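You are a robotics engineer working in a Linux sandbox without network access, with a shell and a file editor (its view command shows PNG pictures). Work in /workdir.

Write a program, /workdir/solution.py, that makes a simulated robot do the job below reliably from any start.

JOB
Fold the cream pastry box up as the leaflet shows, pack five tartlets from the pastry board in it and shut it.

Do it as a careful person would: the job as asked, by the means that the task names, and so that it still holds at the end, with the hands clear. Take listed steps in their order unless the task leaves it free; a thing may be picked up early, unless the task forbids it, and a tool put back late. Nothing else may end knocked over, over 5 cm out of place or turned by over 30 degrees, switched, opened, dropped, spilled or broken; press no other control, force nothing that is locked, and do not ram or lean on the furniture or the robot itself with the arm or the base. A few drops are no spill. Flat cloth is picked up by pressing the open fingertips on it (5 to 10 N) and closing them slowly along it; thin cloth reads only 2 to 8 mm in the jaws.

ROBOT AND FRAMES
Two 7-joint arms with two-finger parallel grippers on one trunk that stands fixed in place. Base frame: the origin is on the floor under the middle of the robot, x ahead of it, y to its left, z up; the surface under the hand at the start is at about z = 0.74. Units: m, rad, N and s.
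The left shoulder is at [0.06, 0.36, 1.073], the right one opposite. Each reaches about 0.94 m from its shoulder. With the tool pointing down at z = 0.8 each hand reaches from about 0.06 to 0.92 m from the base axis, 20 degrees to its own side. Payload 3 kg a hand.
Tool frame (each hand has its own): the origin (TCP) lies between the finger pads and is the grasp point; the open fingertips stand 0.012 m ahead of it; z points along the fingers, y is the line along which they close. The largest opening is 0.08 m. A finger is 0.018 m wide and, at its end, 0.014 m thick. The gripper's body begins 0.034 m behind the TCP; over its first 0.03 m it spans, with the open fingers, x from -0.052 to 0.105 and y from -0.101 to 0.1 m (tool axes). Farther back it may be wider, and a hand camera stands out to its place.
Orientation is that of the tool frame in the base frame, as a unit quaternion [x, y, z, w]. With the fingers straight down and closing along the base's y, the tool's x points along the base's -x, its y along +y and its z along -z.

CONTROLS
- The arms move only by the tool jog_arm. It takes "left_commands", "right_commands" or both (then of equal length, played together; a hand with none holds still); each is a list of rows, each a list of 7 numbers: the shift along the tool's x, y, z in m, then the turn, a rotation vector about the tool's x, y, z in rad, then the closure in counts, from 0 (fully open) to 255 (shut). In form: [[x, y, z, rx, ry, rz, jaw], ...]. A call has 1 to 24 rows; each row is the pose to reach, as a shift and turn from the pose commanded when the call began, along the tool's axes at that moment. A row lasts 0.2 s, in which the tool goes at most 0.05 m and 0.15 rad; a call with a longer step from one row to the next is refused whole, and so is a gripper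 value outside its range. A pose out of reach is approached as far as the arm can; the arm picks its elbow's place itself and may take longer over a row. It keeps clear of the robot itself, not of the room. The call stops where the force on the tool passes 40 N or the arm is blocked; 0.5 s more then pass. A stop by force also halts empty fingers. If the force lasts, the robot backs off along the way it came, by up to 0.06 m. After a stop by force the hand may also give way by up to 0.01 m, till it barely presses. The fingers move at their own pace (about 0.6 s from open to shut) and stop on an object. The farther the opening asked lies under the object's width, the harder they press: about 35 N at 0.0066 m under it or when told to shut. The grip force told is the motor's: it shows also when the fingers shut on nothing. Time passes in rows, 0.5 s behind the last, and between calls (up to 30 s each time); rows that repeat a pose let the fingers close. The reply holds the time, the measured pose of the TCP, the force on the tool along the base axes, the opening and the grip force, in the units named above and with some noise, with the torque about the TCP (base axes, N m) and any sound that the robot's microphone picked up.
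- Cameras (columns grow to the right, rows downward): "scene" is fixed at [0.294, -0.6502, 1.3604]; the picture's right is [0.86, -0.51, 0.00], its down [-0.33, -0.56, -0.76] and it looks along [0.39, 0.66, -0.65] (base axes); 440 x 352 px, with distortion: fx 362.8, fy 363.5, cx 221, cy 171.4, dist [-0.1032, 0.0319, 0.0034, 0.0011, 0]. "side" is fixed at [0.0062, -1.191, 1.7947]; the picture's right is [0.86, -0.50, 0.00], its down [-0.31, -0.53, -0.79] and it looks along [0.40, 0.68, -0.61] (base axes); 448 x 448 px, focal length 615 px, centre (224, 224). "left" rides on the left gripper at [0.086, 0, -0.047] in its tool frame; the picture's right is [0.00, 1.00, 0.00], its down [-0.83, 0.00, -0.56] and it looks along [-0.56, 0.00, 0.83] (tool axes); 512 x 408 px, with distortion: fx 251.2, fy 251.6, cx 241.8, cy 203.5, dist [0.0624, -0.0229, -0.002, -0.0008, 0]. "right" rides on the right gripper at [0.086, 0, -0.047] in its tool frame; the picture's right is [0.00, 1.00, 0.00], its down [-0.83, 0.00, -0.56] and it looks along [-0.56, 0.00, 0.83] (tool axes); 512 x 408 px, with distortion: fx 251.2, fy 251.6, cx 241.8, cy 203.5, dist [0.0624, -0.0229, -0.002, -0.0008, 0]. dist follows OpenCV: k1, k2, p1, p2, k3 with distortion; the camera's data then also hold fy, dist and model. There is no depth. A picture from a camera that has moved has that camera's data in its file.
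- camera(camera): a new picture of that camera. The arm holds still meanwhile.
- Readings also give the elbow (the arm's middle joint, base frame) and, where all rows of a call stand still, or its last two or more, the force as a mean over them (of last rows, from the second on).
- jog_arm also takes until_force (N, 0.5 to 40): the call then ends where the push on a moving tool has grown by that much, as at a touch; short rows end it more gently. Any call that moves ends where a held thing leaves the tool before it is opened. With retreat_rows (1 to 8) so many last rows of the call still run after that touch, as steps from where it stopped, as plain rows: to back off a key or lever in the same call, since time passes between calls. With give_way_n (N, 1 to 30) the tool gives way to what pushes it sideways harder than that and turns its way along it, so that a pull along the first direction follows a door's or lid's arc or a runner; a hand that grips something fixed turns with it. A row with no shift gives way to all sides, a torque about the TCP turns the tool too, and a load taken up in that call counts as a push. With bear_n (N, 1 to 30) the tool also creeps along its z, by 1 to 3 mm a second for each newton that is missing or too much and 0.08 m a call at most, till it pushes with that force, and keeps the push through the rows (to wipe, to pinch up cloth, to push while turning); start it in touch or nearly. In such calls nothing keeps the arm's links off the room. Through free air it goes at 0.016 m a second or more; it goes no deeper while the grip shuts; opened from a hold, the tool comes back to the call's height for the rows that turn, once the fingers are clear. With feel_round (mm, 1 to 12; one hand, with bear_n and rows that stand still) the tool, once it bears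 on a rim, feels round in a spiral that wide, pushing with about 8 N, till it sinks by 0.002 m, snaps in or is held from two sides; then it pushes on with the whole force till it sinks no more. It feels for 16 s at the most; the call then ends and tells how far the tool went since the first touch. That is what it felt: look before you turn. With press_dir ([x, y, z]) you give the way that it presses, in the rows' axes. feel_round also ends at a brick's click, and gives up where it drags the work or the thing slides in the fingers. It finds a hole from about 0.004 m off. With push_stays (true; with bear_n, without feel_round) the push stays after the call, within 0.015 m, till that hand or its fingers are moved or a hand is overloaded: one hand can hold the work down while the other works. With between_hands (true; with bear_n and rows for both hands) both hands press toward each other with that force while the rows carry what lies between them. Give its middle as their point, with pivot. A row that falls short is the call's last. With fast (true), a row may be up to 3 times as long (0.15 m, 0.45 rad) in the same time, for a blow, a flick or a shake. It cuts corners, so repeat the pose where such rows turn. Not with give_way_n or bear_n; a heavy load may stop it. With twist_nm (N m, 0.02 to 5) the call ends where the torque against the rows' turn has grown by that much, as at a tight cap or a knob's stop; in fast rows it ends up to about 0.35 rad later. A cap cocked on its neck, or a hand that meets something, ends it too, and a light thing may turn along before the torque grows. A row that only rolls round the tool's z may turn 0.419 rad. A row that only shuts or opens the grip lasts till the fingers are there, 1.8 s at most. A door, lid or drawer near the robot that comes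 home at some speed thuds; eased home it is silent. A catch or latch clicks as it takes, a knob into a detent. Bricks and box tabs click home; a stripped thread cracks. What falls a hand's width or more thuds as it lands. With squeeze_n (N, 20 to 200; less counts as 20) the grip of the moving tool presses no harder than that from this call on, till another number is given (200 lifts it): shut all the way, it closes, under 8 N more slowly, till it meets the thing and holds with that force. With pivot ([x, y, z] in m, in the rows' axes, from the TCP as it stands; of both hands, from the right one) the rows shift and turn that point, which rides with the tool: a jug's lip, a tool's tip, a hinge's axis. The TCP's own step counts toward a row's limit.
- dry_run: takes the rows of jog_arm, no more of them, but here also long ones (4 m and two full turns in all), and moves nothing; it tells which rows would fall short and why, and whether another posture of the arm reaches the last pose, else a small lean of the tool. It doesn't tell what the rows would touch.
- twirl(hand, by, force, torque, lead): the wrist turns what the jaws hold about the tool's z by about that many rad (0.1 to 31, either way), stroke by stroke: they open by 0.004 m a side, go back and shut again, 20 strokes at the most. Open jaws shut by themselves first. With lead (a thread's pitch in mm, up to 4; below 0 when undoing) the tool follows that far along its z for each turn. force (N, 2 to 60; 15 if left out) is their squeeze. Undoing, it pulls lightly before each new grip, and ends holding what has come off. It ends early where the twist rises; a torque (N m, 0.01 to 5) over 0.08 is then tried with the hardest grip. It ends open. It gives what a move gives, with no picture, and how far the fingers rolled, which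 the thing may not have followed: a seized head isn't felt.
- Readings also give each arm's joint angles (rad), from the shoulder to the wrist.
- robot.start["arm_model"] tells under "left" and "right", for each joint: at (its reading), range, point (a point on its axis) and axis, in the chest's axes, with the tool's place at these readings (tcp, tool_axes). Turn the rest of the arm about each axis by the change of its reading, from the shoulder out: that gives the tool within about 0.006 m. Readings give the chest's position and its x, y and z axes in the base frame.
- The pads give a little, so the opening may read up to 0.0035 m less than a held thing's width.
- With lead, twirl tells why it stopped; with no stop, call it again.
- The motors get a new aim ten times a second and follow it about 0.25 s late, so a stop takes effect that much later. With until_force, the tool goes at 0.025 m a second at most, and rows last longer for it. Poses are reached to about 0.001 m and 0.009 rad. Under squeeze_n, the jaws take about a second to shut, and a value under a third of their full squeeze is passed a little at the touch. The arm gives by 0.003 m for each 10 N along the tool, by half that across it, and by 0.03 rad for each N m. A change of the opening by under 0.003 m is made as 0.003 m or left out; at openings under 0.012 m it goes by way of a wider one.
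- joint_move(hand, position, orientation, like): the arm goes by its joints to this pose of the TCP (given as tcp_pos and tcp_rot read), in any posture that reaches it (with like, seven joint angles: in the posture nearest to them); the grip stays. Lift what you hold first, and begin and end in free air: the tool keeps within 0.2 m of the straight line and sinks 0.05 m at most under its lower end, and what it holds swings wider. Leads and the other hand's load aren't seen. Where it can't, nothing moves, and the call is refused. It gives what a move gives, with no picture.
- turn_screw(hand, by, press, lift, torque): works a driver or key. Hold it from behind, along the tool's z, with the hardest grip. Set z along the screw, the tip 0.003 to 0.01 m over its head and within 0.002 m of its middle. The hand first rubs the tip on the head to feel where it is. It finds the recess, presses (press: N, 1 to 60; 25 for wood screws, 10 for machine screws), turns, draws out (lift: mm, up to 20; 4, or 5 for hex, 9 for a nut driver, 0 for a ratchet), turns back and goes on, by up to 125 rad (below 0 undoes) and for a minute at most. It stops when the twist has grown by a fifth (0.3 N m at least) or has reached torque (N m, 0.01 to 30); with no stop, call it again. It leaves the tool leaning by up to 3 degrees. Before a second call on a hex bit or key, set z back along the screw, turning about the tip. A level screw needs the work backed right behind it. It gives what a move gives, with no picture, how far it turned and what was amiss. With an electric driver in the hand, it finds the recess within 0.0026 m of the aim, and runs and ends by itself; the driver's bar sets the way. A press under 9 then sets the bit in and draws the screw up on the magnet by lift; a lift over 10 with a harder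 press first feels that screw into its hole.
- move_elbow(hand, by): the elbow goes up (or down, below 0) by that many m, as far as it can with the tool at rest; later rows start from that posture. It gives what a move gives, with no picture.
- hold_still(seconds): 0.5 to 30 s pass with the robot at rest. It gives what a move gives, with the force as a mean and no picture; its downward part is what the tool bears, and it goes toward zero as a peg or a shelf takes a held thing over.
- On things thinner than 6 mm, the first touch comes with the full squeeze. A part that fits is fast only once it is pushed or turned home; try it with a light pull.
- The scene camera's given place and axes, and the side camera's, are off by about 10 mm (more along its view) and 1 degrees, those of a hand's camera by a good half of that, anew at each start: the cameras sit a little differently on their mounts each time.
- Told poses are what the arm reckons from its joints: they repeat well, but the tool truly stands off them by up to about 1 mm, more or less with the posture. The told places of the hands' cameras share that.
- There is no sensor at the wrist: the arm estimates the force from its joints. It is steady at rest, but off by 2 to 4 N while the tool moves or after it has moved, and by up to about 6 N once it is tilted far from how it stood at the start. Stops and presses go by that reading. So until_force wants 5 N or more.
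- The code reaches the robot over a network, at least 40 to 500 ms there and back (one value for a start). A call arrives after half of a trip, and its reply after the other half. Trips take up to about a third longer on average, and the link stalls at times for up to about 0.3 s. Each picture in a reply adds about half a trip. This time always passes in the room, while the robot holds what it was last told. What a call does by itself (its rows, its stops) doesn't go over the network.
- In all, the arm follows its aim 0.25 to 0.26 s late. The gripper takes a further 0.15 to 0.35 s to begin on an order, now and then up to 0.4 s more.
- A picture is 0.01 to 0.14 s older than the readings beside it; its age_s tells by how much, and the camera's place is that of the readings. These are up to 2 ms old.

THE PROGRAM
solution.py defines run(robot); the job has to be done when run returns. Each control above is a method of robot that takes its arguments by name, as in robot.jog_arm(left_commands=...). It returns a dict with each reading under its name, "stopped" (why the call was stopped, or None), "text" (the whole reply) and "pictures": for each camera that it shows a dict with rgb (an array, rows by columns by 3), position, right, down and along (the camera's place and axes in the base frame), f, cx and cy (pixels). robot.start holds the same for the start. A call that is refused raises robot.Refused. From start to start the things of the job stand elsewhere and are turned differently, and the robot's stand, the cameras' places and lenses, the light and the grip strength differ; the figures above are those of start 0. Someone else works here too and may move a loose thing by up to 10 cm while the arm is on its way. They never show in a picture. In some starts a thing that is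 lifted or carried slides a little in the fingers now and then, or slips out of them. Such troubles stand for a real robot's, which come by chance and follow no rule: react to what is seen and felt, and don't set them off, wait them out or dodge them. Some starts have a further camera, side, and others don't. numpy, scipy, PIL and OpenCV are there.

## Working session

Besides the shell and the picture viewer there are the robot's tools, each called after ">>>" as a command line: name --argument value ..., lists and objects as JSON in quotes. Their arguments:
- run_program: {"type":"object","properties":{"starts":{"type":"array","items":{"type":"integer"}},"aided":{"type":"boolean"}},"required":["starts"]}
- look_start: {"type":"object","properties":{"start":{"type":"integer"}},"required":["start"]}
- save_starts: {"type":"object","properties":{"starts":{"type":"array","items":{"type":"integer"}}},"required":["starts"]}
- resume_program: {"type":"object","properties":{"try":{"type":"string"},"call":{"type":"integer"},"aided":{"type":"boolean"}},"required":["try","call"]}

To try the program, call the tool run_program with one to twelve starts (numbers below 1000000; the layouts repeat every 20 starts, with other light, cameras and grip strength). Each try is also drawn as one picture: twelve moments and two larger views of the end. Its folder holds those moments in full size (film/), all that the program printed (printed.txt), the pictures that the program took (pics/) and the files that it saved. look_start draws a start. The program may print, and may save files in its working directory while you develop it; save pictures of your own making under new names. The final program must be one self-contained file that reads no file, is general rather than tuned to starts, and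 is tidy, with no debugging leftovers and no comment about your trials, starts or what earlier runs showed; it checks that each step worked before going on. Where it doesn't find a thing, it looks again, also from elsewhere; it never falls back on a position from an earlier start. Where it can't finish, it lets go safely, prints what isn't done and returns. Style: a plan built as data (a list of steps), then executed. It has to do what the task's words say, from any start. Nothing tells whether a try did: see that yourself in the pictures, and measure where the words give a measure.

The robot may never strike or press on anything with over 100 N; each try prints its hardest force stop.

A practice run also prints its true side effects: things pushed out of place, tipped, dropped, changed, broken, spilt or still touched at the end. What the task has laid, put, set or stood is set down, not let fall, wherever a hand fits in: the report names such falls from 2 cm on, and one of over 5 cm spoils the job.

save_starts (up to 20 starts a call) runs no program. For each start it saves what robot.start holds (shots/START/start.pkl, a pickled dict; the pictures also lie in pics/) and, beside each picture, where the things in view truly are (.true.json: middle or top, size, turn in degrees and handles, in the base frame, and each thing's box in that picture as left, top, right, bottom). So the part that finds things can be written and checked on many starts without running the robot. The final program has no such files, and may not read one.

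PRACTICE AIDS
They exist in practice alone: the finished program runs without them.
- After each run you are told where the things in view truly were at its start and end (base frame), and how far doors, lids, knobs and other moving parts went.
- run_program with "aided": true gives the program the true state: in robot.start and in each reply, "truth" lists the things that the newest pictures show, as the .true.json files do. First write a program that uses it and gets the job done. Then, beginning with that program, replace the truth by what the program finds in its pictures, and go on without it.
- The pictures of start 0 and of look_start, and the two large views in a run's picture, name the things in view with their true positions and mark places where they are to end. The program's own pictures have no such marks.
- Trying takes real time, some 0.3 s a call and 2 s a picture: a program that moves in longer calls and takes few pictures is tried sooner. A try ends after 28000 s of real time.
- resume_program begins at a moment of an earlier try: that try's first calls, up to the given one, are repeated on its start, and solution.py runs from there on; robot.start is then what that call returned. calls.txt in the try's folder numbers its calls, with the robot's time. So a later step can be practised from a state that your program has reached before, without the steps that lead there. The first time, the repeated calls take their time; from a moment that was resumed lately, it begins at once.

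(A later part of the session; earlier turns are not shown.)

```bash
cd /workdir; cat src/f_job.py | sed -n 331,660p
```

```text
        self.arms.via('left', [at(-125, 72), at(-170, 72), at(-175, 110)], 12)

    def roll_inner_wall(self, grip):
        """The left hand's inner finger rolls the flap over the ears; then its jaws squeeze the double wall."""
        def at(y, z, gap, tilt=0):
            return self.box.pose((53, y, z), X, gap, 0, Y, tilt, 1)

        def behind(y, z, tilt, gap=12):
            return at(y - 14 * cos(tilt), z - 14 * sin(tilt), gap, tilt)

        self.move(left=behind(-168, 48, 22))
        self.arms.via('left', [behind(y, z, 22) for y, z in ((-155, 50), (-140, 62), (-125, 74), (-108, 84))], 8)
        self.arms.play(right=self.arms.line('right', [grip(90)], 10),
                       left=[behind(-108 + 3 * k, 84 + k, 22) for k in (1, 2, 3)])
        for top, tilt in ((0, 22), (20, 18), (40, 12), (60, 6), (80, 0)):
            self.arms.via('left', [behind(*on_inner_wall(top, 0, 36), tilt, 12 + max(0, top - 20) / 2)], 6)
        for inner in (10, 25, 40, 55):
            y, z = on_inner_wall(90, inner, 36) - (6 if inner < 20 else 0, 0)
            self.arms.via('left', [at(y, z, y + 76.5)] * 2, 5)
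        for point in ((-49, 12, 27), (-52, 8, 24), (-57, 8, 19), (-62, 9, 13), (-66, 10, 8), (-70.5, 10, 0),
                      (-70.5, 10, 0), (-66.5, 9, 8), (-65.5, 8, 10), (-64, 8, 13), (-56, 10, 29)):
            self.arms.via('left', [at(*point)] * 2, 4)
        self.arms.via('left', [at(-56, 80, 29)], 20)

    def press_tabs(self):
        """Presses on the wall's top till the tabs have clicked into their slots."""
        def at(height):
            return self.box.pose((0, -69, height), -Y)

        self.move(left=at(58))
        self.arms.via('left', [at(42 - self.attempt)], 2)
        self.arms.via('left', [at(60), at(100)], 10)
        if self.arms.clicks < 2 and self.attempt < 2:
            raise Failed('the tabs have not clicked')

    # ----- the lid -----

    def on_wall(self, gap=0, height=24):
        """The left hand astride the near side wall."""
        return self.box.pose((96.5, -33, height), -Y, gap, 30)

    def take_wall(self):
        self.move(left=self.on_wall(36, 72))
        self.arms.via('left', [self.on_wall(gap) for gap in (36, 20, 12, 0, 0, 0)], 15)
        if not 0.8 < self.arms.measured('left').gap < 6:
            raise Failed('the side wall is not in the jaws')

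    def leave_wall(self):
        away = [self.box.pose((96.5, y, z), -Y, 24, 30) for y, z in ((-52, 60), (-80, 70), (-160, 110))]
        self.arms.via('left', [self.on_wall(24, 22)] * 4 + away, 20)

    def carry_tray(self, margin):
        """Moves the tray to where both hands reach its lid, with its middle at least margin from the table's edge."""
        goal = self.place_before_board(max(582, self.edge + margin), -85, (-115, 115, 93), (-160, -70, 150))
        if norm(goal - self.box.origin) < 15 and abs(wrap(self.box.yaw - 180)) < 5:
            return
        self.take_wall()
        self.arms.via('left', [self.on_wall(0, 28)])
        self.box = Box(*goal[:2], 180, self.box.table, self.box.folds)
        self.arms.via('left', [self.on_wall(0, 28), self.on_wall()], 12)
        self.leave_wall()

    def behind_lid(self, point, lean=28, x=0):
        return self.box.corner(point + x * X, Y, 80, lean)

    def crease_lid(self):
        """Raises back wall and lid, creases both, and lays them back; the lid then floats above the table."""
        self.take_wall()
        tipped = [self.box.turned(self.on_wall(), -75.5 * Y, X, angle) for angle in range(10)]
        inward, length = Y * sin(28) + Z * cos(28), 178
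        under = on_lid(9, 0, length) - 24 * inward
        self.arms.play(left=tipped[1::2], right=self.arms.route(
            'right', self.behind_lid(under * Y + 35 * Y + 40 * Z), self.box.table + 120))
        self.arms.via('right', [self.behind_lid(under + 30 * Y), self.behind_lid(under)], 8)
        self.arms.play(left=tipped[8::-1] + [self.on_wall(0, 22), self.on_wall(0, 20)])
        up = ([on_lid(back, 0, length) - (24 - (back - 9) / 5) * inward for back in range(12, 63, 5)]
              + [on_lid(back, 0, length - 14) for back in range(66, 91, 6)]
              + [on_lid(90, lid, length - 14) for lid in np.linspace(8, 40 + 4 * self.attempt, 6)])
        self.arms.via('right', [self.behind_lid(point) for point in up], 20)
        self.arms.wait(2)

        def before(back, lid):
            return self.behind_lid(on_lid(back, lid, 160, -CARD / 2) - 2 * PAD * Y, 0)

        self.arms.via('right', [self.behind_lid(on_lid(*v, 164)) for v in ((90, 25), (75, 20), (55, 18), (40, 18))]
                      + [self.behind_lid(np.array(p), 0) for p in ((0, 225, 240), (0, 90, 255))] + [before(62, 22)], 35)
        self.arms.via('right', [before(*v) for v in ((52, 18), (42, 15), (32, 12), (22, 9), (12, 6), (4, 4), (0, 2),
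                                                     (0, 0.5))], 30)
        self.arms.wait(3)
        self.arms.via('right', [before(*v) for v in ((0, 6), (6, 14), (10, 24))], 30)
        self.leave_wall()

    def fold_on_lid(self, spot, start, way, arc, off, dwell):
        """The right hand gets under a panel of the floating lid, the left presses the lid flat, the right folds."""
        def holder(height):
            return self.box.pose((*spot, height), -Y, lean=22)

        self.move(left=holder(42), right=start)
        self.arms.via('right', way, 8)
        self.arms.via('left', [holder(height) for height in range(19, -3, -3)], 8)
        self.arms.via('right', arc, 8)
        self.arms.wait(dwell)
        self.arms.via('right', off, 12)
        self.arms.via('left', [holder(42)], 8)

    def fold_wing(self, which):
        out, end = X * SIGN[which], 162 + 2 * self.attempt

        def at(reach, height, tilt=0):
            return self.box.pose(out * (92 + reach) + 226 * Y + height * Z, Y, 80, 12, out, tilt, 1)

        def under(angle):
            tilt = 24 * np.clip((85 - angle) / 50, 0, 1)
            return at(40 * cos(angle) + 1.5 * sin(angle) - 8 * sin(tilt) - tilt / 10,
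                      1.5 + 40 * sin(angle) - 8 * cos(tilt), -tilt)

        self.fold_on_lid((-18 * SIGN[which], 156), at(58, 30, -24), [at(50, 8, -24), under(19)],
                         [under(a) for a in range(25, 91, 5)] + [at(*on_panel(31, a)) for a in np.linspace(98, end, 9)],
                         [at(31 * cos(end) + 8, 31 * sin(end) + 10), at(4, 42), at(22, 54)], 6)

    def fold_flap(self):
        """Creases the flap only so far that it stays springy: its spring is what holds the lid shut."""
        def at(reach, height):
            return self.box.corner((-20, 260 + reach, height), Y, 12, 24)

        def under(angle):
            if angle > 66:
                return at(*on_panel(31, angle))
            return at(40 * cos(angle) + 1.5 * sin(angle) - 4 - min(80 - angle, 45) / 12, 40 * sin(angle) - 7.5)

        self.fold_on_lid((20, 176), at(54, 50), [at(52, 13), under(30)],
                         [under(a) for a in np.linspace(36, 100 + 3 * self.attempt, 12)], [at(25, 35), at(35, 60)], 4)

    # ----- packing -----

    def tartlets(self, view):
        """Feet of the tartlets in this view: those in the box, in its frame, and the others."""
        inside, outside, table = [], [], self.box.table
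        for foot in find_tartlets(view, table + BOARD[2]):
            pixel = view.pixels(foot + Z * TARTLET_HEIGHT)
            on_floor, on_table = (view.ground(pixel, table + level + TARTLET_HEIGHT) - Z * TARTLET_HEIGHT
                                  for level in (CARD, 0))
            if np.all(np.abs(self.box.local(on_floor)[:2]) < (90, 66)):
                inside.append(self.box.local(on_floor) * (1, 1, 0))
            else:
                on_board = cv2.pointPolygonTest(np.float32(self.board[:, :2]), foot[:2].tolist(), False) > 0
                outside.append(foot if on_board else on_table)
        return inside, outside

    def count_packed(self):
        self.move(left=self.box.pose((0, 45, 175), -Y), right=self.box.pose((0, 300, 165), Y))
        self.packed = self.tartlets(self.look(['left'])[0])[0]

    def holds_tartlet(self):
        return self.arms.now['left_gripper_force'] > 0.8

    def pick_tartlet(self):
        """Takes the nearest tartlet by its rim, lightly. Returns how far the hand had to lean to reach it."""
        aside = ((0, 0), (-60, -90), (40, 70))[self.attempt % 3]
        self.move(left=gaze(self.board.mean(0) + (aside[0], 100 + aside[1], 370), 90, 20))
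        view = self.picture('left')
        self.board = find_board(view, self.board.mean(0), 110)
        target = SHOULDERS['left']
        for _ in range(4):
            near = min(self.tartlets(view)[1], key=lambda foot: norm(foot - target), default=None)
            if near is None:
                break
            steady, target = norm(near - target) < 15, near
            away = (target - SHOULDERS['left']) * (1, 1, 0)
            lean = np.clip((norm(away) - 780) / 3, 0, 30)
            axes = leaning(-away / norm(away), lean) if lean else leaning(Y, 0)
            grasp = Pose(target + Z * (17 + 5 * sin(lean)), axes, 66)
            if steady:
                self.arms.via('left', [shifted(grasp, 30 * Z)])
                self.arms.via('left', [grasp], 15)
                self.arms.via('left', [grasp._replace(gap=44)] * 5)
                self.carried = grasp._replace(gap=44)
                self.arms.via('left', [shifted(self.carried, 15 * Z)], 5)
                return
            self.move(left=shifted(grasp, -100 * axes[:, 2]))
            view = self.picture('left')
        raise Failed('no tartlet is to be seen')

    def free_spot(self):
        """Where the next tartlet goes, and how the jaws lie there."""
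        def room(spot):
            middle, jaws = np.array([*spot[:2], 0]), spot[2]
            return min([norm(middle + reach * jaws - other) - size for other in self.packed
                        for reach, size in ((0, 50), (33, 35), (-33, 35))], default=50)

        anywhere = ([(x, y, X) for x in range(-42, 43, 3) for y in range(-33, 41, 3)]
                    + [(x, y, Y) for x in range(-57, 58, 3) for y in range(-12, 22, 3)])
        return next((spot for spot in SPOTS if room(spot) > 2), None) or max(anywhere, key=room)

    def pack(self, count):
        """Brings the number of tartlets in the box up to count."""
        if self.attempt and not self.carried or count == 1:
            self.count_packed()
        if len(self.packed) >= count:
            return
        if not self.carried:
            self.pick_tartlet()
        x, y, jaws = self.free_spot()
        slant = norm(self.carried.axes[:2, 2])

        def at(height, gap=44):
            return self.box.pose((x, y, 9 + 12 * slant + height), np.cross(jaws, Z), gap, 0, jaws)

        if self.holds_tartlet():
            self.move(left=at(65), right=self.watching('right'))
            self.look(['right'])
        if not self.holds_tartlet():
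            self.carried = None
            raise Failed('the tartlet slipped from the fingers')
        self.arms.via('left', [at(65), at(10), at(3), at(0)], 12)
        self.carried = None
        self.arms.via('left', [at(0, 52)] * 4 + [at(20, 52), at(100, 52)], 25)
        self.count_packed()
        if len(self.packed) < count:
            raise Failed('the tartlet is not in the box')

    # ----- shutting -----

    def astride(self, lid, y=78, z=38):
        """The right hand with one fingertip behind the back wall and the other on the lid."""
        tilt = 90 - lid + np.degrees(np.arcsin(((49.5 - z) * sin(lid) + 1.5 + (74 - y) * cos(lid)) / 80))
        return self.box.pose((0, y, z), X, 80, 0, Y, -tilt, 1)

    def bring_lid_over(self):
        """The left hand steadies the box while the right brings the lid over till its wings are in."""
        def steady(height, y=0):
            return self.box.pose((0, y - 70.5 + PAD * cos(48), height), -Y, lean=48)

        def on_top(lid, reach):
            return self.behind_lid(on_lid(90, lid, reach) + Z * np.clip((lid - 62) / 3.6, 0, 7.8), 28, -18)

        bend = self.box.folds['lid']
        inward = Y * sin(32) + Z * cos(32)

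        def under(back, depth):
            return self.behind_lid(on_lid(back - 0.75 * bend, bend, 139.5) - depth * inward, 32, -18)

        self.move(left=steady(60), right=self.behind_lid(325 * Y + 60 * Z, 32, -18))
        self.arms.via('left', [steady(44)], 3)
        self.arms.via('right', [self.behind_lid(320 * Y + 16 * Z, 32, -18), under(9, 14)], 10)
        self.arms.via('right', [under(back, 16 - (back - 9) / 12) for back in range(13, 59, 5)]
                      + [self.behind_lid(on_lid(back - 0.75 * bend, bend, 124), 30, -18) for back in range(66, 91, 6)],
                      20)
        self.arms.via('right', [on_top(*v) for v in ((10, 118), (17, 115), (24, 114), (30, 114), (34, 116), (38, 117),
                                                     (42, 118))], 12)
        self.arms.via('left', [steady(54), steady(58, -20), steady(75, -80)], 12)
        self.arms.via('right', [on_top(*v) for v in ((46, 118), (50, 118), (56, 116), (61, 114), (64, 112))], 6)
        self.box.folds.update({'back wall': 90, 'lid': 63})

    def straddle_hinge(self):
        """The right hand turns on the lid till one finger holds it down and the other backs the box."""
        flat, middle = self.astride(63, *on_lid(90, 63, -14)[1:]), on_lid(90, 63, 26)
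        spin = [shifted(self.box.turned(flat, middle, Y * cos(63) + Z * sin(63), angle),
                        self.box.axes @ (on_lid(90, 63, 26 + 0.9 * angle) - middle - X * angle / 5))
                for angle in range(90, -1, -10)]
        self.arms.via('right', spin + [self.astride(63, 88), self.astride(63)], 12)
        self.arms.via('left', [self.box.pose((0, -170, 120), -Y, lean=15)])
        self.look(['left'])
        self.arms.via('right', [self.astride(63)], 4)

    def tuck_flap(self):
        """The left hand bends the flap in behind the front wall while the right lowers the lid."""
        def at(point):
            return self.box.corner(point + 18 * X, -Y, 80, 40)

        rest = on_flap(63, self.box.folds['flap'], 28)
        self.arms.via('left', [at(rest - 45 * Y + 10 * Z)], 20)
        self.arms.via('left', [at(rest - 10 * Y + 8 * Z)]
                      + [at(on_flap(63.5, angle - 63.5, 28) + 2 * Y) for angle in (118, 130, 142, 154, 160)], 9)
        for lid, y, z in ((66, -59.5, 79), (68, -59, 74), (70, -58.5, 69), (72, -58.5, 66), (74, -58.5, 65),
                          (76, -58.5, 65), (78, -59.5, 65)):
            self.arms.play(left=self.arms.line('left', [at(y * Y + z * Z)], 3),
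                           right=self.arms.line('right', [self.astride(lid)], 3))
        self.arms.via('left', [at(-75 * Y + 70 * Z), at(-120 * Y + 90 * Z)], 8)
        for lid in (81, 84, 87, 90, 92):
            self.arms.via('right', [self.astride(lid)], 4)
        self.arms.wait(6)
        self.arms.via('right', [self.astride(85), self.astride(70), self.astride(60, 90, 60),
                                self.box.pose((0, 130, 150), X, 80, 0, Y, -20, 1)], 10)
        self.arms.wait(4)

    def shut(self):
        self.bring_lid_over()
        self.straddle_hinge()
        self.tuck_flap()

    # ----- carrying out a step -----

    def carry_out(self, step):
        """Does a step and checks it, as often as it allows. Tells whether it is done."""
        for self.attempt in range(step.tries):
            try:
                if self.attempt and step.rests:
                    self.inspect(list(step.rests))
                step.action(self, *step.arguments)
                if not step.rests:
                    return True
                self.box.folds.update({name: sum(span) / 2 for name, span in step.rests.items()})
                self.inspect(list(step.rests))
                wrong = [f'the {name} rests at {self.box.folds[name]:.0f} degrees'
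                         for name, (low, high) in step.rests.items() if not low <= self.box.folds[name] <= high]
                if not wrong:
                    return True
                print(f'{step.name}: {", ".join(wrong)}')
            except (Failed, self.robot.Refused) as trouble:
                print(f'{step.name}: {trouble}')
                self.let_go()
        return False

    def stand_clear(self):
        """Sets down what the left hand still carries, and takes both hands away."""
        try:
            if self.carried:
                self.move(left=self.carried)
                self.arms.via('left', [self.carried._replace(gap=66)] * 4)
            self.move(**{hand: self.parked(hand) for hand in HANDS})
        except (Failed, self.robot.Refused) as trouble:
            print(f'standing clear: {trouble}')
            self.let_go()
```

```bash
cd /workdir; cat src/d_table.py src/e_arms.py dev.py mk2.py
```

```text
# ---------------------------------------------------------------------------
# Seeing the table's edge, the pastry board and the tartlets
# ---------------------------------------------------------------------------

BOARD = (160, 250, 12)
TARTLET_RADIUS, TARTLET_HEIGHT = 25, 18


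def from_above(view, colour, xs, ys, height):
    """A colour as it would lie on a level plane, by x and y; NaN where the view doesn't show it."""
    pixels = view.pixels(np.dstack([*np.meshgrid(xs, ys, indexing='ij'), np.full((len(xs), len(ys)), height)]))
    values = view.read(view.colour(*colour), pixels)
    return np.where(view.read(np.float32(view.clear), pixels) > 0.99, values, np.nan)


def find_table_edge(view, table):
    """x of the table's near edge, where the grey floor gives way to wood."""
    xs = np.arange(300, 640, 2)
    warmth = from_above(view, WARM, xs, np.arange(-480, 200, 4), table)
    rise = np.nan_to_num(warmth[10:] - warmth[:-10])
    rises = np.clip(rise / 0.1, -1, 1).mean(1)
    if rises.max() < 0.3:
        raise Failed("the table's edge is not to be seen")
    return float(xs[5:-5][rises > 0.85 * rises.max()].mean())


def find_tartlets(view, level):
    """Middles of the tartlets that stand at this level."""
    top, xs, ys = level + TARTLET_HEIGHT, np.arange(380, 920, 2), np.arange(-350, 560, 2)
    warmth = from_above(view, WARM, xs, ys, top)
    radii = np.hypot(*np.mgrid[-18:19, -18:19]) * 2
    disc, ring = np.abs(radii - TARTLET_RADIUS + 7) < 7, np.abs(radii - TARTLET_RADIUS - 5) < 4
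    warm = np.clip((np.nan_to_num(warmth) - np.nanmedian(warmth) - 0.25) / 0.3, 0, 1)
    inside, outside, whole = (cv2.filter2D(np.float32(image), -1, np.float32(shape / shape.sum()))
                              for image, shape in ((warm, disc), (warm, ring), (~np.isnan(warmth), disc)))
    fit, found = (inside - outside) * (whole > 0.9) * (inside > 0.6), []
    while fit.max() > 0.3:
        i, j = np.unravel_index(fit.argmax(), fit.shape)
        near = np.hypot(*np.meshgrid(xs - xs[i], ys - ys[j], indexing='ij'))
        best = np.argwhere((fit > 0.95 * fit[i, j]) & (near < 10))
        middle = np.array([xs[best[:, 0]].mean(), ys[best[:, 1]].mean(), top])
        slant = (middle - view.place) * (1, 1, 0) / (view.place[2] - top)
        wall = max(TARTLET_HEIGHT * norm(slant) - 6, 0)  # how far its tapered wall shows beside its rim
        found.append(middle - Z * TARTLET_HEIGHT + slant / (norm(slant) + 1e-9) * wall / 2)
        fit[near < 40] = 0
    return found


def find_board(view, middle, reach):
    """Corners of the pastry board: a rectangle near middle that is lighter than its surroundings."""
    light, line = view.colour(*LIGHT), range(-reach, reach + 1, 5)
    corners = np.array([(-1, -1), (1, -1), (1, 1), (-1, 1)]) * BOARD[:2] / 2
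    rim = np.array([(*(corner + side * share), 0, *normal, 0) for corner, side, normal in zip(*outward(corners))
                    for share in np.linspace(0.05, 0.95, 12)])
    places = middle + [(x, y, 0) for x in line for y in line]
    merits = []
    for yaw in range(0, 180, 3):
        inner, outer = (view.read(light, view.pixels(places[:, None] + (rim[:, :3] + d * rim[:, 3:]) @ turn(Z, -yaw)))
                        for d in (-5, 5))
        merits.append(np.clip((inner - outer) / 0.15, -1, 1).mean(1))
    i, j = np.unravel_index(np.argmax(merits), np.shape(merits))
    if merits[i][j] < 0.4:
        raise Failed('the pastry board is not to be seen')
    return places[j] + corners @ turn(Z, -3 * i)[:2]


# ---------------------------------------------------------------------------
# Moving the arms
# ---------------------------------------------------------------------------

CAMERA = np.array([86, 0, -47]), 34.1  # a hand camera's place in the tool frame, and its slant
OUTWARD = {'left': Y, 'right': -Y}
SHOULDERS = {'left': np.array([60, 360, 0]), 'right': np.array([60, -360, 0])}
ELBOWS_OUT = {'left': [-0.19, 0.52, 0.75, 1.93, -0.46, 0.87, -0.77],
              'right': [-1.25, 0.65, 1.22, 2.11, -0.78, 0.94, -1.16]}


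def gaze(eye, azimuth, pitch):
    """The hand whose camera is at eye, stands out toward azimuth and looks inward by pitch from straight down."""
    axes = leaning(heading(azimuth), pitch - CAMERA[1])
    return Pose(eye - axes @ CAMERA[0], axes, 80)


class Arms:
    """Plays paths of absolute poses, and keeps track of what each hand was last told."""

    def __init__(self, robot):
        self.robot, self.now, self.clicks = robot, robot.start, 0
        self.aim = {hand: self.measured(hand) for hand in HANDS}

    def measured(self, hand):
        return Pose(1000 * np.array(self.now[f'{hand}_tcp_pos']),
                    Rotation.from_quat(self.now[f'{hand}_tcp_rot']).as_matrix(), 1000 * self.now[f'{hand}_finger_gap'])

    def give(self, hand):
        """How far the hand is pushed off its aim."""
        return self.measured(hand).at - self.aim[hand].at

    def sync(self, hand):
        self.aim[hand] = self.measured(hand)._replace(gap=self.aim[hand].gap)

    def wait(self, seconds):
        self.now = self.robot.hold_still(seconds=seconds)

    def row(self, hand, pose):
        at, axes, _ = self.aim[hand]
        return [*((pose.at - at) @ axes / 1000).tolist(),
                *Rotation.from_matrix(axes.T @ pose.axes).as_rotvec().tolist(),
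                float(np.clip(255 * (1 - pose.gap / 80), 0, 255))]

    def play(self, **paths):
        """One row for each pose; a hand with a shorter path waits at its end."""
        for _ in range(40):
            count = min(max(map(len, paths.values())), 24)
            parts = {hand: (path + path[-1:] * count)[:count] for hand, path in paths.items()}
            self.now = self.robot.jog_arm(**{f'{hand}_commands': [self.row(hand, pose) for pose in part]
                                             for hand, part in parts.items()})
            self.aim.update({hand: part[-1] for hand, part in parts.items()})
            self.clicks += self.now['text'].count('click')
            stopped = self.now['stopped'] or ('out of reach' in self.now['text'] and 'a pose is out of reach')
            if stopped:
                for hand in paths:
                    self.sync(hand)
                if 'left the tool' not in stopped:
                    raise Failed(stopped)
                count = np.argmin([sum(norm(part[i].at - self.aim[hand].at) for hand, part in parts.items())
                                   for i in range(count)])
            if count >= max(map(len, paths.values())):
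                return
            paths = {hand: path[count:] or path[-1:] for hand, path in paths.items()}
            if stopped:
                paths = {hand: self.line(hand, path[:1], 12) + path[1:] for hand, path in paths.items()}
        raise Failed('a move keeps being stopped')

    def line(self, hand, way, step=45):
        """Rows that lead through the poses of way, at most step apart."""
        rows, last = [], self.aim[hand]
        for pose in way:
            spin = Rotation.from_matrix(last.axes.T @ pose.axes).as_rotvec()
            count = int(max(1, np.ceil(norm(pose.at - last.at) / step), np.ceil(norm(spin) / 0.14)))
            rows += [Pose(last.at + (pose.at - last.at) * share,
                          last.axes @ Rotation.from_rotvec(spin * share).as_matrix(), pose.gap)
                     for share in np.arange(1, count + 1) / count]
            last = pose
        return rows

    def via(self, hand, way, step=45):
        self.play(**{hand: self.line(hand, way, step)})

    def route(self, hand, goal, safe):
        """Rows that go up to a safe height, across, and down to the goal, turning the way the wrist can."""
        start = self.aim[hand]
        up, over = (shifted(pose, Z * max(safe - pose.at[2], 0)) for pose in (start, goal))
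        way = [up] if safe > start.at[2] else []
        middle = bearing(OUTWARD[hand]) + (20 if hand == 'left' else -20)
        first, last = (wrap(bearing(pose.axes[:, 0]) - middle) for pose in (start, goal))
        if abs(last - first) > 120:
            way.append(Pose((up.at + over.at) / 2, leaning(heading(middle + (first + last) / 2), 0), goal.gap))
        return self.line(hand, way + [over, goal])

    def touch(self, hand, depth):
        """Goes down till the hand meets something, by depth at most. Tells whether it did."""
        path = self.line(hand, [shifted(self.aim[hand], -Z * depth)], 3)
        self.now = self.robot.jog_arm(until_force=8, **{f'{hand}_commands': [self.row(hand, pose) for pose in path]})
        self.sync(hand)
        return bool(self.now['stopped'])

    def elbow_out(self, hand, pose):
        self.now = self.robot.joint_move(hand=hand, position=(pose.at / 1000).tolist(), like=ELBOWS_OUT[hand],
                                         orientation=Rotation.from_matrix(pose.axes).as_quat().tolist())
        self.aim[hand] = pose._replace(gap=self.aim[hand].gap)

    def balls(self, seer):
        """What of the robot may stand in the picture of this hand's camera."""
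        return [ball for hand in HANDS for ball in hand_balls(
            *self.measured(hand), None if hand == seer else 1000 * np.array(self.now[f'{hand}_elbow']))]


# ===== development harness (not part of the final program) =====
import sys, pickle, json, base64, time as _time, traceback
np.set_printoptions(suppress=True, precision=1, linewidth=200)
FLAT = {'': (0, 0), 'right side': (96.5, 0), 'left side': (-96.5, 0), 'back wall': (0, 74), 'front wall': (0, -74), 'lid': (0, 122), 'wall top': (0, -122), 'inner wall': (0, -129), 'lid flap': (0, 260)}
def log(*a):
    with open('log.txt', 'a') as f: f.write(' '.join(map(str, a)) + '\n')
def myname(n): return n.replace('cream pastry box', '').strip().replace('right', 'near').replace('left', 'far').replace('lid wing', 'wing').replace('lid flap', 'flap')
def short(n): return ''.join(w[0] for w in n.split()).upper() if ' ' in n else n
def truebox(truth, last=None):
    parts = {t['name'].replace('cream pastry box', '').strip(): t for t in truth if t['name'].startswith('cream')}
    P = []; Q = []
    for n, q in FLAT.items():
        p = parts[n].get('pivot', parts[n].get('centre')) if n in parts else (0, 0, 1)
        if p[2] < 0.7435: P.append(p[:2]); Q.append(q)
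    if '' in parts and not P: P = [parts['']['centre'][:2]]; Q = [(0, 0)]
    if not P or ('' not in parts and len(P) < 3): b = last.copy() if last else Box(0, 0, 0, 740.)
    else:
        P = np.array(P) * 1000; Q = np.array(Q, float); yaw = parts['']['yaw'] if '' in parts else None
        if len(P) > 3 or yaw is None:
            p = P - P.mean(0); q = Q - Q.mean(0); y = np.degrees(np.arctan2((q[:, 0] * p[:, 1] - q[:, 1] * p[:, 0]).sum(), (p * q).sum()))
            yaw = y if yaw is None else yaw + np.clip(wrap(y - yaw), -.5, .5)
        o = P.mean(0) - turn(Z, yaw)[:2, :2] @ Q.mean(0); b = Box(*o, yaw % 360, 740., last.folds if last else None)
    for n, t in parts.items():
        if myname(n) in b.folds: b.folds[myname(n)] = t['now']
    b.tilt = parts['']['tilt'] if '' in parts else 0
    return b
class Proxy:
    def __init__(s, robot):
        s.r = robot; s.n = 0; s.Refused = robot.Refused; s.start = robot.start; s.true = None; s.shown = {}; s.job = None; s.t = 0; s.tarts = []; s.npic = 0
        s.note(robot.start)
    def note(s, r):
        s.t = r.get('time_s', s.t)
        if r.get('truth'):
            s.true = truebox(r['truth'], s.true); s.truth = r['truth']
            s.tarts = [np.array(t['centre']) * 1000 for t in r['truth'] if t['name'] == 'tartlet']
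    def state(s):
        if not s.true: return ''
        b = s.true; out = ''
        pose = f'({b.x:.0f} {b.y:.0f} {b.yaw:.0f}{" t%d" % b.tilt if b.tilt else ""})'
        if s.shown.get('pose') != pose: out += pose; s.shown['pose'] = pose
        for n, v in b.folds.items():
            if abs(v - s.shown.get(n, 0)) > 1.5: out += f' {short(n)}={v:.0f}'; s.shown[n] = v
        return out
    def __getattr__(s, name):
        def call(**kw):
            f = sys._getframe(1)
            while f and not (isinstance(f.f_locals.get('self'), Job) and f.f_code.co_name not in ('move', 'picture', 'lift', 'look', 'inspect')): f = f.f_back
            tag = f'{f.f_code.co_name}:{f.f_lineno - f.f_code.co_firstlineno}' if f else ''
            r = getattr(s.r, name)(**kw); s.n += 1; s.note(r); msg = ''
            if name == 'camera': return r
            if name == 'jog_arm':
                for h in HANDS:
                    if kw.get(h + '_commands'):
                        at, ax, _ = s.job.arms.aim[h]; row = kw[h + '_commands'][-1]; B = s.job.box.axes
                        e = (1000 * np.array(r[h + '_tcp_pos']) - at - ax @ row[:3] * 1000) @ B; F = np.array(r[h + '_ft_force']) @ B
                        msg += f' {h[0]}' + (f' e{e}' if norm(e) > 1.5 else '') + (f' F{np.rint(F).astype(int)}' if norm(F) > 4.5 else '') + (f' g{r[h + "_finger_gap"] * 1000:.1f}/{r[h + "_gripper_force"]}' if r[h + '_gripper_force'] > 0.5 else '')
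            extra = [l for l in r['text'].split('\n') if l and not l.startswith(('time_s', 'left_', 'right_', 'chest', 'left joints', 'right joints')) and l != '{}']
            log(f'#{s.n} {s.t:.0f}s {tag}{" still" if name == "hold_still" else ""}{msg} |{s.state()}', *[e[:170] for e in extra])
            with open('joints.txt', 'a') as g: g.write(json.dumps([s.n, tag, r['left_joint angles'], r['right_joint angles']]) + '\n')
            return r
        return call
def report(job, views, guess, changed, kind):
    P = job.robot; T = P.true; b = job.box
    if not T: return
    d = np.array([b.x - T.x, b.y - T.y, 0]) @ T.axes
    sup = support(views, b) if views else (0, 1)
    log(f'  {kind} d=({d[0]:.1f} {d[1]:.1f} {wrap(b.yaw - T.yaw):.1f}) s={sup[0] / max(sup[1], 1):.2f}/{sup[0]:.0f}', *[f'{short(n)}={b.folds[n]:.0f}/{T.folds[n]:.0f}' for n in CREASES if n in changed or abs(b.folds[n] - T.folds[n]) > 4])
def flat(b): return dict(x=float(b.x), y=float(b.y), yaw=float(b.yaw), table=float(b.table), folds={k: float(v) for k, v in b.folds.items()})
_look, _picture, _carry_out, _tartlets = Job.look, Job.picture, Job.carry_out, Job.tartlets
def dev_picture(self, hand):
    v = _picture(self, hand); P = self.robot; v.n = P.n
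    with open('views.txt', 'a') as f: f.write(json.dumps(dict(n=P.n, hand=hand, balls=[[*map(float, p), r] for p, r in self.arms.balls(hand)], mount=self.mounts[hand].error.tolist(), true=P.true and flat(P.true), tarts=[t.tolist() for t in P.tarts])) + '\n')
    return v
def dev_look(self, hands, changed=()):
    guess = self.box.copy(); views = []
    try: views = _look(self, hands, changed)
    except Failed:
        if not CHEAT: raise
        log('  LOOK FAILED'); views = [self.picture(h) for h in hands]
    finally:
        with open('looks.txt', 'a') as f: f.write(json.dumps(dict(step=self.step_name, views=[v.n for v in views], guess=flat(guess), changed=list(changed), true=self.robot.true and flat(self.robot.true))) + '\n')
    report(self, views, guess, changed, 'look')
    if CHEAT and self.mounts['left'].error.any():
        T = self.robot.true
        if CHEAT > 1 or norm((self.box.origin - T.origin)[:2]) > 3 or abs(wrap(self.box.yaw - T.yaw)) > 1.5: self.box = Box(T.x, T.y, T.yaw, self.box.table, self.box.folds)
        self.box.folds = dict(T.folds)
    return views
def dev_tartlets(self, view):
    a, b = _tartlets(self, view); T = self.robot.tarts
    if T:
        err = lambda p: min((p - t + 9 * Z for t in T), key=norm)
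        log('  tartlets in', [np.rint(p[:2]).astype(int).tolist() for p in a], 'out', len(b), 'of', len(T), 'err', *[np.rint(err(p)).astype(int) for p in [self.box.world(q + 3 * Z) for q in a] + b])
    return a, b
def dev_carry_out(self, step):
    P = self.robot; self.step_name = step.name; i = PLAN.index(step)
    keep = dict(aim={h: [p.at.tolist(), p.axes.tolist(), p.gap] for h, p in self.arms.aim.items()}, box=flat(self.box), mounts={h: m.error.tolist() for h, m in self.mounts.items()}, edge=self.edge,
                board=None if self.board is None else self.board.tolist(), packed=[p.tolist() for p in self.packed], clicks=self.arms.clicks, n=P.n, index=i)
    with open('state.txt', 'a') as f: f.write(json.dumps(keep) + '\n')
    log(f'== {i} {step.name} (after call {P.n})')
    ok = _carry_out(self, step)
    if i < 4: report(self, None, None, (), 'now'); log(f'  table {self.box.table:.1f} edge {self.edge} board {self.board[:, 1].min() if self.board is not None else 0:.0f}', *[m.error for m in self.mounts.values()])
    log(f'-- {i} {"ok" if ok else "FAILED"} attempts={self.attempt + 1}', ' '.join(f'{short(n)}={P.true.folds[n]:.0f}' for n in step.rests) if P.true else '')
    return ok
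Job.look, Job.picture, Job.carry_out, Job.tartlets = dev_look, dev_picture, dev_carry_out, dev_tartlets
_print = print
def print(*a): log('!!', *a); _print(*a)
def run(robot):
    P = Proxy(robot); first = 0
    if STATE: P.n = STATE['n']; P.start = P.hold_still(seconds=0.5)
    job = P.job = Job(P)
    if STATE:
        S = STATE; first = S['index']; job.arms.aim = {h: Pose(np.array(a), np.array(b), g) for h, (a, b, g) in S['aim'].items()}; job.box = Box(**S['box'])
        for h in HANDS: job.mounts[h].error[:] = S['mounts'][h]
        job.edge = S['edge']; job.board = np.array(S['board']); job.packed = [np.array(p) for p in S['packed']]; job.arms.clicks = S['clicks']
    try:
        for step in PLAN[first:LAST + 1]:
            if not job.carry_out(step): print('Not done:', step.name); break
        job.stand_clear(); log('END', P.t, P.true and {short(n): round(v) for n, v in P.true.folds.items() if 'tab' not in n})
    except Exception:
        log(traceback.format_exc()); raise
"""mk2.py final | mk2.py dev CHEAT LAST [try step]: assemble solution.py"""
import sys,glob,json
src=''.join(open(f).read() for f in sorted(glob.glob('src/*.py')))
if sys.argv[1]=='dev':
    st=None
    if len(sys.argv)>4:
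        st=[j for j in map(json.loads,open(f'runs/{sys.argv[4]}/state.txt')) if j['index']==int(sys.argv[5])][0]; print('resume at call',st['n'])
    src+=f'\nCHEAT,LAST,STATE={sys.argv[2]},{sys.argv[3]},{st!r}\n'+open('dev.py').read()
open('solution.py','w').write(src)
```

```bash
cd /workdir; cat src/c_see.py
```

```text
# ---------------------------------------------------------------------------
# Seeing the box: its cut edges are matched to the edges in hand-camera pictures
# ---------------------------------------------------------------------------

SLOTS = [[(s * 36, -69.7), (s * 71, -69.7), (s * 71, -65.2), (s * 36, -65.2)] for s in (1, -1)]
# Colours: weights of log red, green and blue, and a floor that keeps shadows from counting.
PALE = (-1, 0, 2), 12  # card is paler than wood and than its own cut edges
WARM = (1, 0, -1), 40  # pastry is warmer than wood, and wood than the floor
LIGHT = (1, 0, 0), 12  # the board is lighter than the table
EDGE = 0.06  # step of paleness per pixel that counts as a full edge
BINS = 12  # directions of edges told apart


def outward(outline):
    """Corners of an outline, its sides as vectors, and their outward normals."""
    corners = np.array(outline, float)
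    sides = np.roll(corners, -1, 0) - corners
    normals = sides[:, ::-1] * (1, -1) / np.linalg.norm(sides, axis=1)[:, None]
    return corners, sides, normals * np.sign(((corners - corners.mean(0)) * normals).sum(1))[:, None]


def edge_marks():
    """Points along the card's free edges: panel, x, y, outward normal, and the fold that hides it while flat."""
    marks = []
    for panel, (name, (parent, _, outline)) in enumerate(PANELS.items()):
        creases = [(NAMES.index(child), np.array(o[:2])) for child, (p, _, o) in PANELS.items() if p == name]
        creases += [(panel, np.array(outline[:2]))] if parent else []
        for shape, sign in [(outline, 1)] + [(slot, -1) for slot in SLOTS if not parent]:
            for corner, side, normal in zip(*outward(shape)):
                count = int(norm(side) / 5)
                for point in corner + side * (np.arange(count)[:, None] + 0.5) / max(count, 1):
                    on = [fold for fold, (a, b) in creases if norm(point - a) + norm(point - b) < norm(a - b) + 1e-3]
                    marks.append((panel, *point, *(sign * normal), on[0] if on else 0))
    return np.array(marks)


MARKS = edge_marks()
SHAPES = [outward(outline) for _, _, outline in PANELS.values()]


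class Mount:
    """How a hand camera sits off its nominal place: a shift and a turn in its own axes."""

    def __init__(self):
        self.error = np.zeros(6)

    def add(self, key, amount):
        self.error[key] += amount


class View:
    """One picture, freed of distortion. Balls (centre, radius) cover the robot's own parts in it."""

    def __init__(self, picture, mount, balls=()):
        self.mount = mount
        self.told_place = 1000 * np.array(picture['position'])
        self.told_axes = np.column_stack([picture['right'], picture['down'], picture['along']])
        self.focal = np.array([picture['f'], picture.get('fy', picture['f'])])
        self.centre = np.array([picture['cx'], picture['cy']])
        lens = np.block([[np.diag(self.focal), self.centre[:, None]], [Z]])
        self.size = np.array(picture['rgb'].shape[1::-1])
        u, v = cv2.initUndistortRectifyMap(lens, np.array(picture.get('dist', [0.0] * 5), float), None, lens,
                                           self.size.tolist(), cv2.CV_32FC1)
        self.rgb = cv2.remap(np.float32(picture['rgb']), u, v, cv2.INTER_CUBIC, borderMode=cv2.BORDER_REPLICATE)
        self.clear = (np.minimum(u, v) > 3) & (u < self.size[0] - 4) & (v < self.size[1] - 4)
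        rays = self.rays(np.dstack(np.meshgrid(*map(np.arange, self.size)))).astype(np.float32)
        for middle, radius in balls:
            offset = np.float32(middle - self.place)
            self.clear &= rays @ offset < np.sqrt(max(offset @ offset - radius ** 2, 0))
        paleness = cv2.GaussianBlur(self.colour(*PALE), (0, 0), 0.7)
        self.slope = np.dstack([cv2.Scharr(paleness, -1, 1, 0), cv2.Scharr(paleness, -1, 0, 1)]) / 32
        self.slope *= self.clear[..., None]

    @property
    def place(self):
        return self.told_place + self.told_axes @ self.mount.error[:3]

    @property
    def axes(self):
        return self.told_axes @ Rotation.from_rotvec(self.mount.error[3:], degrees=True).as_matrix()

    def colour(self, weights, floor):
        return np.log(np.maximum(self.rgb, 0) + floor) @ np.float32(weights)

    def pixels(self, points):
        seen = (points - self.place) @ self.axes
        return seen[..., :2] / np.maximum(seen[..., 2:], 1) * self.focal + self.centre

    def rays(self, pixels):
        flat = (pixels - self.centre) / self.focal
        rays = np.concatenate([flat, np.ones_like(flat[..., :1])], -1) @ self.axes.T
        return rays / np.linalg.norm(rays, axis=-1, keepdims=True)

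    def ground(self, pixels, height):
        """Where these pixels lie on a level plane."""
        rays = self.rays(np.asarray(pixels, float))
        return self.place + rays * (height - self.place[2]) / np.minimum(rays[..., 2:], -1e-3)

    def read(self, image, pixels):
        pixels = np.float32(pixels).reshape(len(pixels), -1, 2)
        return cv2.remap(image, pixels[..., 0], pixels[..., 1], cv2.INTER_LINEAR)

    def shows(self, pixels):
        u, v = np.clip(np.rint(pixels), 0, self.size - 1).astype(int).T
        return self.clear[v, u]

    def steps(self, pixels, normals, offsets):
        """Strength of the edges that rise along the normals, at these offsets from the pixels."""
        slope = self.read(self.slope, pixels[:, None] + offsets[:, None] * normals[:, None])
        across = (slope * normals[:, None]).sum(-1)
        return np.maximum(across, 0) * np.clip(5 * across / (np.linalg.norm(slope, axis=-1) + 1e-6) - 3.7, 0, 1)

    def answers(self, spread):
        """For each direction, how well an edge within spread pixels beats chance."""
        maps, length = [], np.linalg.norm(self.slope, axis=-1) + 1e-6
        disc = cv2.getStructuringElement(cv2.MORPH_ELLIPSE, (2 * spread + 1,) * 2)
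        for angle in np.arange(BINS) * 360 / BINS:
            across = self.slope @ np.float32([cos(angle), sin(angle)])
            near = cv2.dilate(np.clip(across / EDGE, 0, 1) * (across > 0.92 * length), disc)
            near = cv2.GaussianBlur(near, (0, 0), spread / 2)
            maps.append((near - 0.2 - 0.5 * cv2.blur(near, (45, 45))) * self.clear)
        return np.array(maps)


class Edges:
    """The box's edges that a view should show. Each rises from dark to pale along its normal."""

    def __init__(self, view, box, panels=NAMES):
        rots, shifts = box.panels()
        eyes = np.einsum('nji,nj->ni', rots, view.place - shifts)
        folds = np.abs([90, *box.folds.values()])
        marks = MARKS[(folds[MARKS[:, 5].astype(int)] > 50) & np.isin(MARKS[:, 0], [NAMES.index(p) for p in panels])]
        panel = marks[:, 0].astype(int)
        face = np.outer(np.sign(eyes[panel, 2]), Z)
        middle, out = (np.column_stack([marks[:, i:i + 2], 0 * panel]) for i in (1, 3))
        sight = eyes[panel] - middle
        sight /= np.linalg.norm(sight, axis=1)[:, None]
        strip = ((sight * out).sum(1) > 0.45) & (marks[:, 5] == 0)
        rim = (np.abs(sight[:, 2]) > 0.08) & (((sight * out).sum(1) < 0) | (marks[:, 5] == 0))
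        self.view, self.box = view, box
        self.panel = np.r_[panel[rim], panel[strip]]
        self.local = np.r_[(middle + face * CARD / 2)[rim], (middle - face * CARD / 2)[strip]]
        self.weight = np.r_[np.where(marks[rim, 5] == 0, 1, 0.5), np.full(strip.sum(), 0.5)]
        along, pale = np.cross(np.r_[out[rim], out[strip]], Z), np.r_[-out[rim], -face[strip]]
        points = self.points()
        pixels = view.pixels(points)
        along, pale = (view.pixels(points + np.einsum('nij,nj->ni', rots[self.panel], d)) - pixels
                       for d in (along, pale))
        normal = along[:, ::-1] * (1, -1) / (np.linalg.norm(along, axis=1)[:, None] + 1e-9)
        self.normal = normal * np.sign((normal * pale).sum(1))[:, None]
        self.weight *= np.clip(np.linalg.norm(along, axis=1) * 2, 0, 1)
        self.keep(~self.hidden(points, rots, shifts, eyes))

    def keep(self, which):
        self.panel, self.local, self.weight, self.normal = (
            a[which] for a in (self.panel, self.local, self.weight, self.normal))
        return self

    def hidden(self, points, rots, shifts, eyes):
        hidden = np.zeros(len(points), bool)
        for panel, (corners, _, normals) in enumerate(SHAPES):
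            local, eye = (points - shifts[panel]) @ rots[panel], eyes[panel]
            share = (np.sign(eye[2]) * CARD / 2 - local[:, 2]) / (eye[2] - local[:, 2] + 1e-9)
            hit = (local + share[:, None] * (eye - local))[:, :2]
            inside = (hit @ normals.T - (corners * normals).sum(1) < 0.3).all(1)
            hidden |= inside & (share > 1e-3) & (share < 1) & (self.panel != panel)
        return hidden

    def points(self):
        rots, shifts = self.box.panels()
        return np.einsum('nij,nj->ni', rots[self.panel], self.local) + shifts[self.panel]

    def pixels(self):
        return self.view.pixels(self.points())

    def in_view(self):
        return self.keep(self.view.shows(self.pixels()))

    def support(self):
        """How much of these edges the picture shows within a pixel or so, and how much there is."""
        if not len(self.in_view().panel):
            return 0.0, 0.0
        steps = self.view.steps(self.pixels(), self.normal, np.array([-1, 0, 1])).max(1)
        return float(np.minimum(steps / EDGE, 1) @ self.weight), float(self.weight.sum())

    def lock_on(self, radius):
        """Pairs each edge point with the picture's edge across it."""
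        self.target = np.zeros((0, 2))
        if not len(self.in_view().panel):
            return self
        offsets, pixels = np.arange(-radius, radius + 0.1, 0.25), self.pixels()
        steps = self.view.steps(pixels, self.normal, offsets)
        peak = (steps >= np.roll(steps, 1, 1)) & (steps >= np.roll(steps, -1, 1)) & (np.abs(offsets) < radius)
        merit = peak * np.tanh(steps / EDGE) * np.exp(-0.7 * (offsets / radius) ** 2)
        found = merit.max(1) > 0.2
        self.target = (pixels + offsets[merit.argmax(1), None] * self.normal)[found]
        self.weight = self.weight * merit.max(1)
        return self.keep(found)

    def misses(self):
        return ((self.pixels() - self.target) * self.normal).sum(1)


def search(views, box, reach, swing, step, panels=NAMES):
    """The best place for the box within reach and swing of where it is thought to be."""
    line = np.arange(-reach, reach + 0.1, step)
    shifts = np.array([(x, y, 0) for x in line for y in line])
    totals, yaws = [], box.yaw + np.linspace(-swing, swing, 1 + 2 * int(np.ceil(2.5 * swing / step)))
    answers = [view.answers(int(np.clip(0.7 * step * view.focal[0] / norm(view.place - box.origin), 1, 6)))
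               for view in views]
    for yaw in yaws:
        total = np.zeros(len(shifts))
        for view, answer in zip(views, answers):
            edges = Edges(view, Box(box.x, box.y, yaw, box.table, box.folds), panels)
            edges.keep(slice(None, None, 1 + len(edges.panel) * len(shifts) // 400000))
            seen = np.float32((edges.points() - view.place) @ view.axes) + np.float32(shifts @ view.axes)[:, None]
            depth = np.maximum(seen[..., 2], 1)
            u, v = (np.clip(seen[..., i] / depth * np.float32(view.focal[i]) + np.float32(view.centre[i] + 0.5),
                            0, view.size[i] - 1).astype(np.int32) for i in (0, 1))
            bins = np.rint(np.arctan2(*edges.normal.T[::-1]) * BINS / (2 * np.pi)).astype(int) % BINS
            total += answer[bins, v, u] @ edges.weight
        totals.append(total)
    i, j = np.unravel_index(np.argmax(totals), np.shape(totals))
    return Box(box.x + shifts[j, 0], box.y + shifts[j, 1], yaws[i], box.table, box.folds)


def solve(edges, slack, scale):
    """One round of robust least squares. slack lists what may move: (owner, key, expected error)."""
    weight = np.concatenate([e.weight for e in edges]) / 2
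    misses, slopes = np.concatenate([e.misses() for e in edges]), []
    for owner, key, _ in slack:
        owner.add(key, 0.01)
        slopes.append((np.concatenate([e.misses() for e in edges]) - misses) / 0.01)
        owner.add(key, -0.01)
    slopes, change = np.transpose(slopes), np.zeros(len(slack))
    for _ in range(6):
        trusted = slopes.T * weight / (1 + ((misses + slopes @ change) / scale) ** 2) ** 2
        change = -np.linalg.solve(trusted @ slopes + np.diag([error ** -2.0 for _, _, error in slack]),
                                  trusted @ misses)
    for (owner, key, _), amount in zip(slack, change):
        owner.add(key, amount)


def refine(views, box, slack, panels=NAMES, radii=(4, 3, 2, 2)):
    for radius in radii:
        solve([Edges(view, box, panels).lock_on(radius) for view in views], slack, 0.3 * radius)


def loose(box):
    return [(box, 'x', 20), (box, 'y', 20), (box, 'yaw', 10)]


def support(views, box, panels=NAMES):
    """How much of the box's edges the pictures bear out, and how much of them is in view."""
    return np.sum([Edges(view, box, panels).support() for view in views], 0)


def merit(views, box, panels=NAMES):
    return support(views, box, panels) @ (1, -0.4)


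def hand_balls(place, axes, gap, elbow=None):
    """Balls that cover a hand's fingers; with the elbow's place, also its body and forearm."""
    balls = [((0, s * (gap / 2 + y), z), r) for s in (1, -1)
             for y, z, r in ((8, 5, 16), (10, -6, 17), (16, -17, 18), (20, -28, 19), (20, -38, 20))]
    if elbow is None:
        return [(place + axes @ p, r) for p, r in balls]
    balls += [((0, y, -65), 42) for y in (-70, -35, 0, 35, 70)]
    balls += [((-35, 0, -58), 28), ((88, 0, -64), 24), ((55, 0, -80), 16), ((0, 0, -130), 58), ((0, 0, -200), 62)]
    wrist = place - 230 * axes[:, 2]
    return [(place + axes @ p, r) for p, r in balls] + [(p, 85) for p in np.linspace(wrist, elbow, 6)]


def family(names):
    """These panels and all that hang on them."""
    found = set(names)
    for name, (parent, _, _) in PANELS.items():
        found |= {name} if parent in found else set()
    return [name for name in NAMES if name in found]


def scan(views, box, name, angles):
    """Sets one crease to the angle that the pictures bear out best."""
    before, panels, merits = box.folds[name], family([name]), []
    for angle in angles:
        box.folds[name] = angle
        merits.append(merit(views, box, panels) - 0.03 * abs(angle - before))
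    box.folds[name] = float(angles[np.argmax(merits)])


def locate(views, guess, changed=(), reach=110, swing=25):
    """The box as the views show it, near guess; the creases in changed may stand at any angle."""
    steady = [name for name in NAMES if name not in family(changed)]
    boxes = [search(views, box, 15, 5, 3, steady) for box in (guess, search(views, guess, reach, swing, 9, steady))]
    for box in boxes:
        refine(views, box, loose(box), steady)
    box = max(boxes, key=lambda box: merit(views, box, steady))
    bent = [name for name in CREASES if name in changed or box.folds[name] > 2]
    for name in bent:
        scan(views, box, name, np.arange(0, 112, 3) if name in changed else box.folds[name] + np.arange(-12, 13, 3))
    refine(views, box, loose(box) + [(box, name, 2) for name in bent], radii=(3, 2, 2))
    return box


def shown(views, box):
    found, expected = support(views, box)
    return found > 0.45 * expected and found > 40


def adjust_mounts(views, box):
    """Fits the cameras' mounts to several views of the flat blank. Tells whether all of them then agree."""
    edges = [Edges(view, locate([view], box, reach=27, swing=5)).lock_on(3) for view in views]
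    slack = loose(box) + [(mount, i, 3 if i < 3 else 0.3) for mount in {view.mount for view in views} for i in range(6)]
    for sighting in edges:
        sighting.box = box
    for scale in (50, 10):
        solve(edges, slack, scale)
    refine(views, box, slack)
    return all(np.median(np.abs(Edges(view, box).lock_on(4).misses())) < 0.8 and shown([view], box) for view in views)
```

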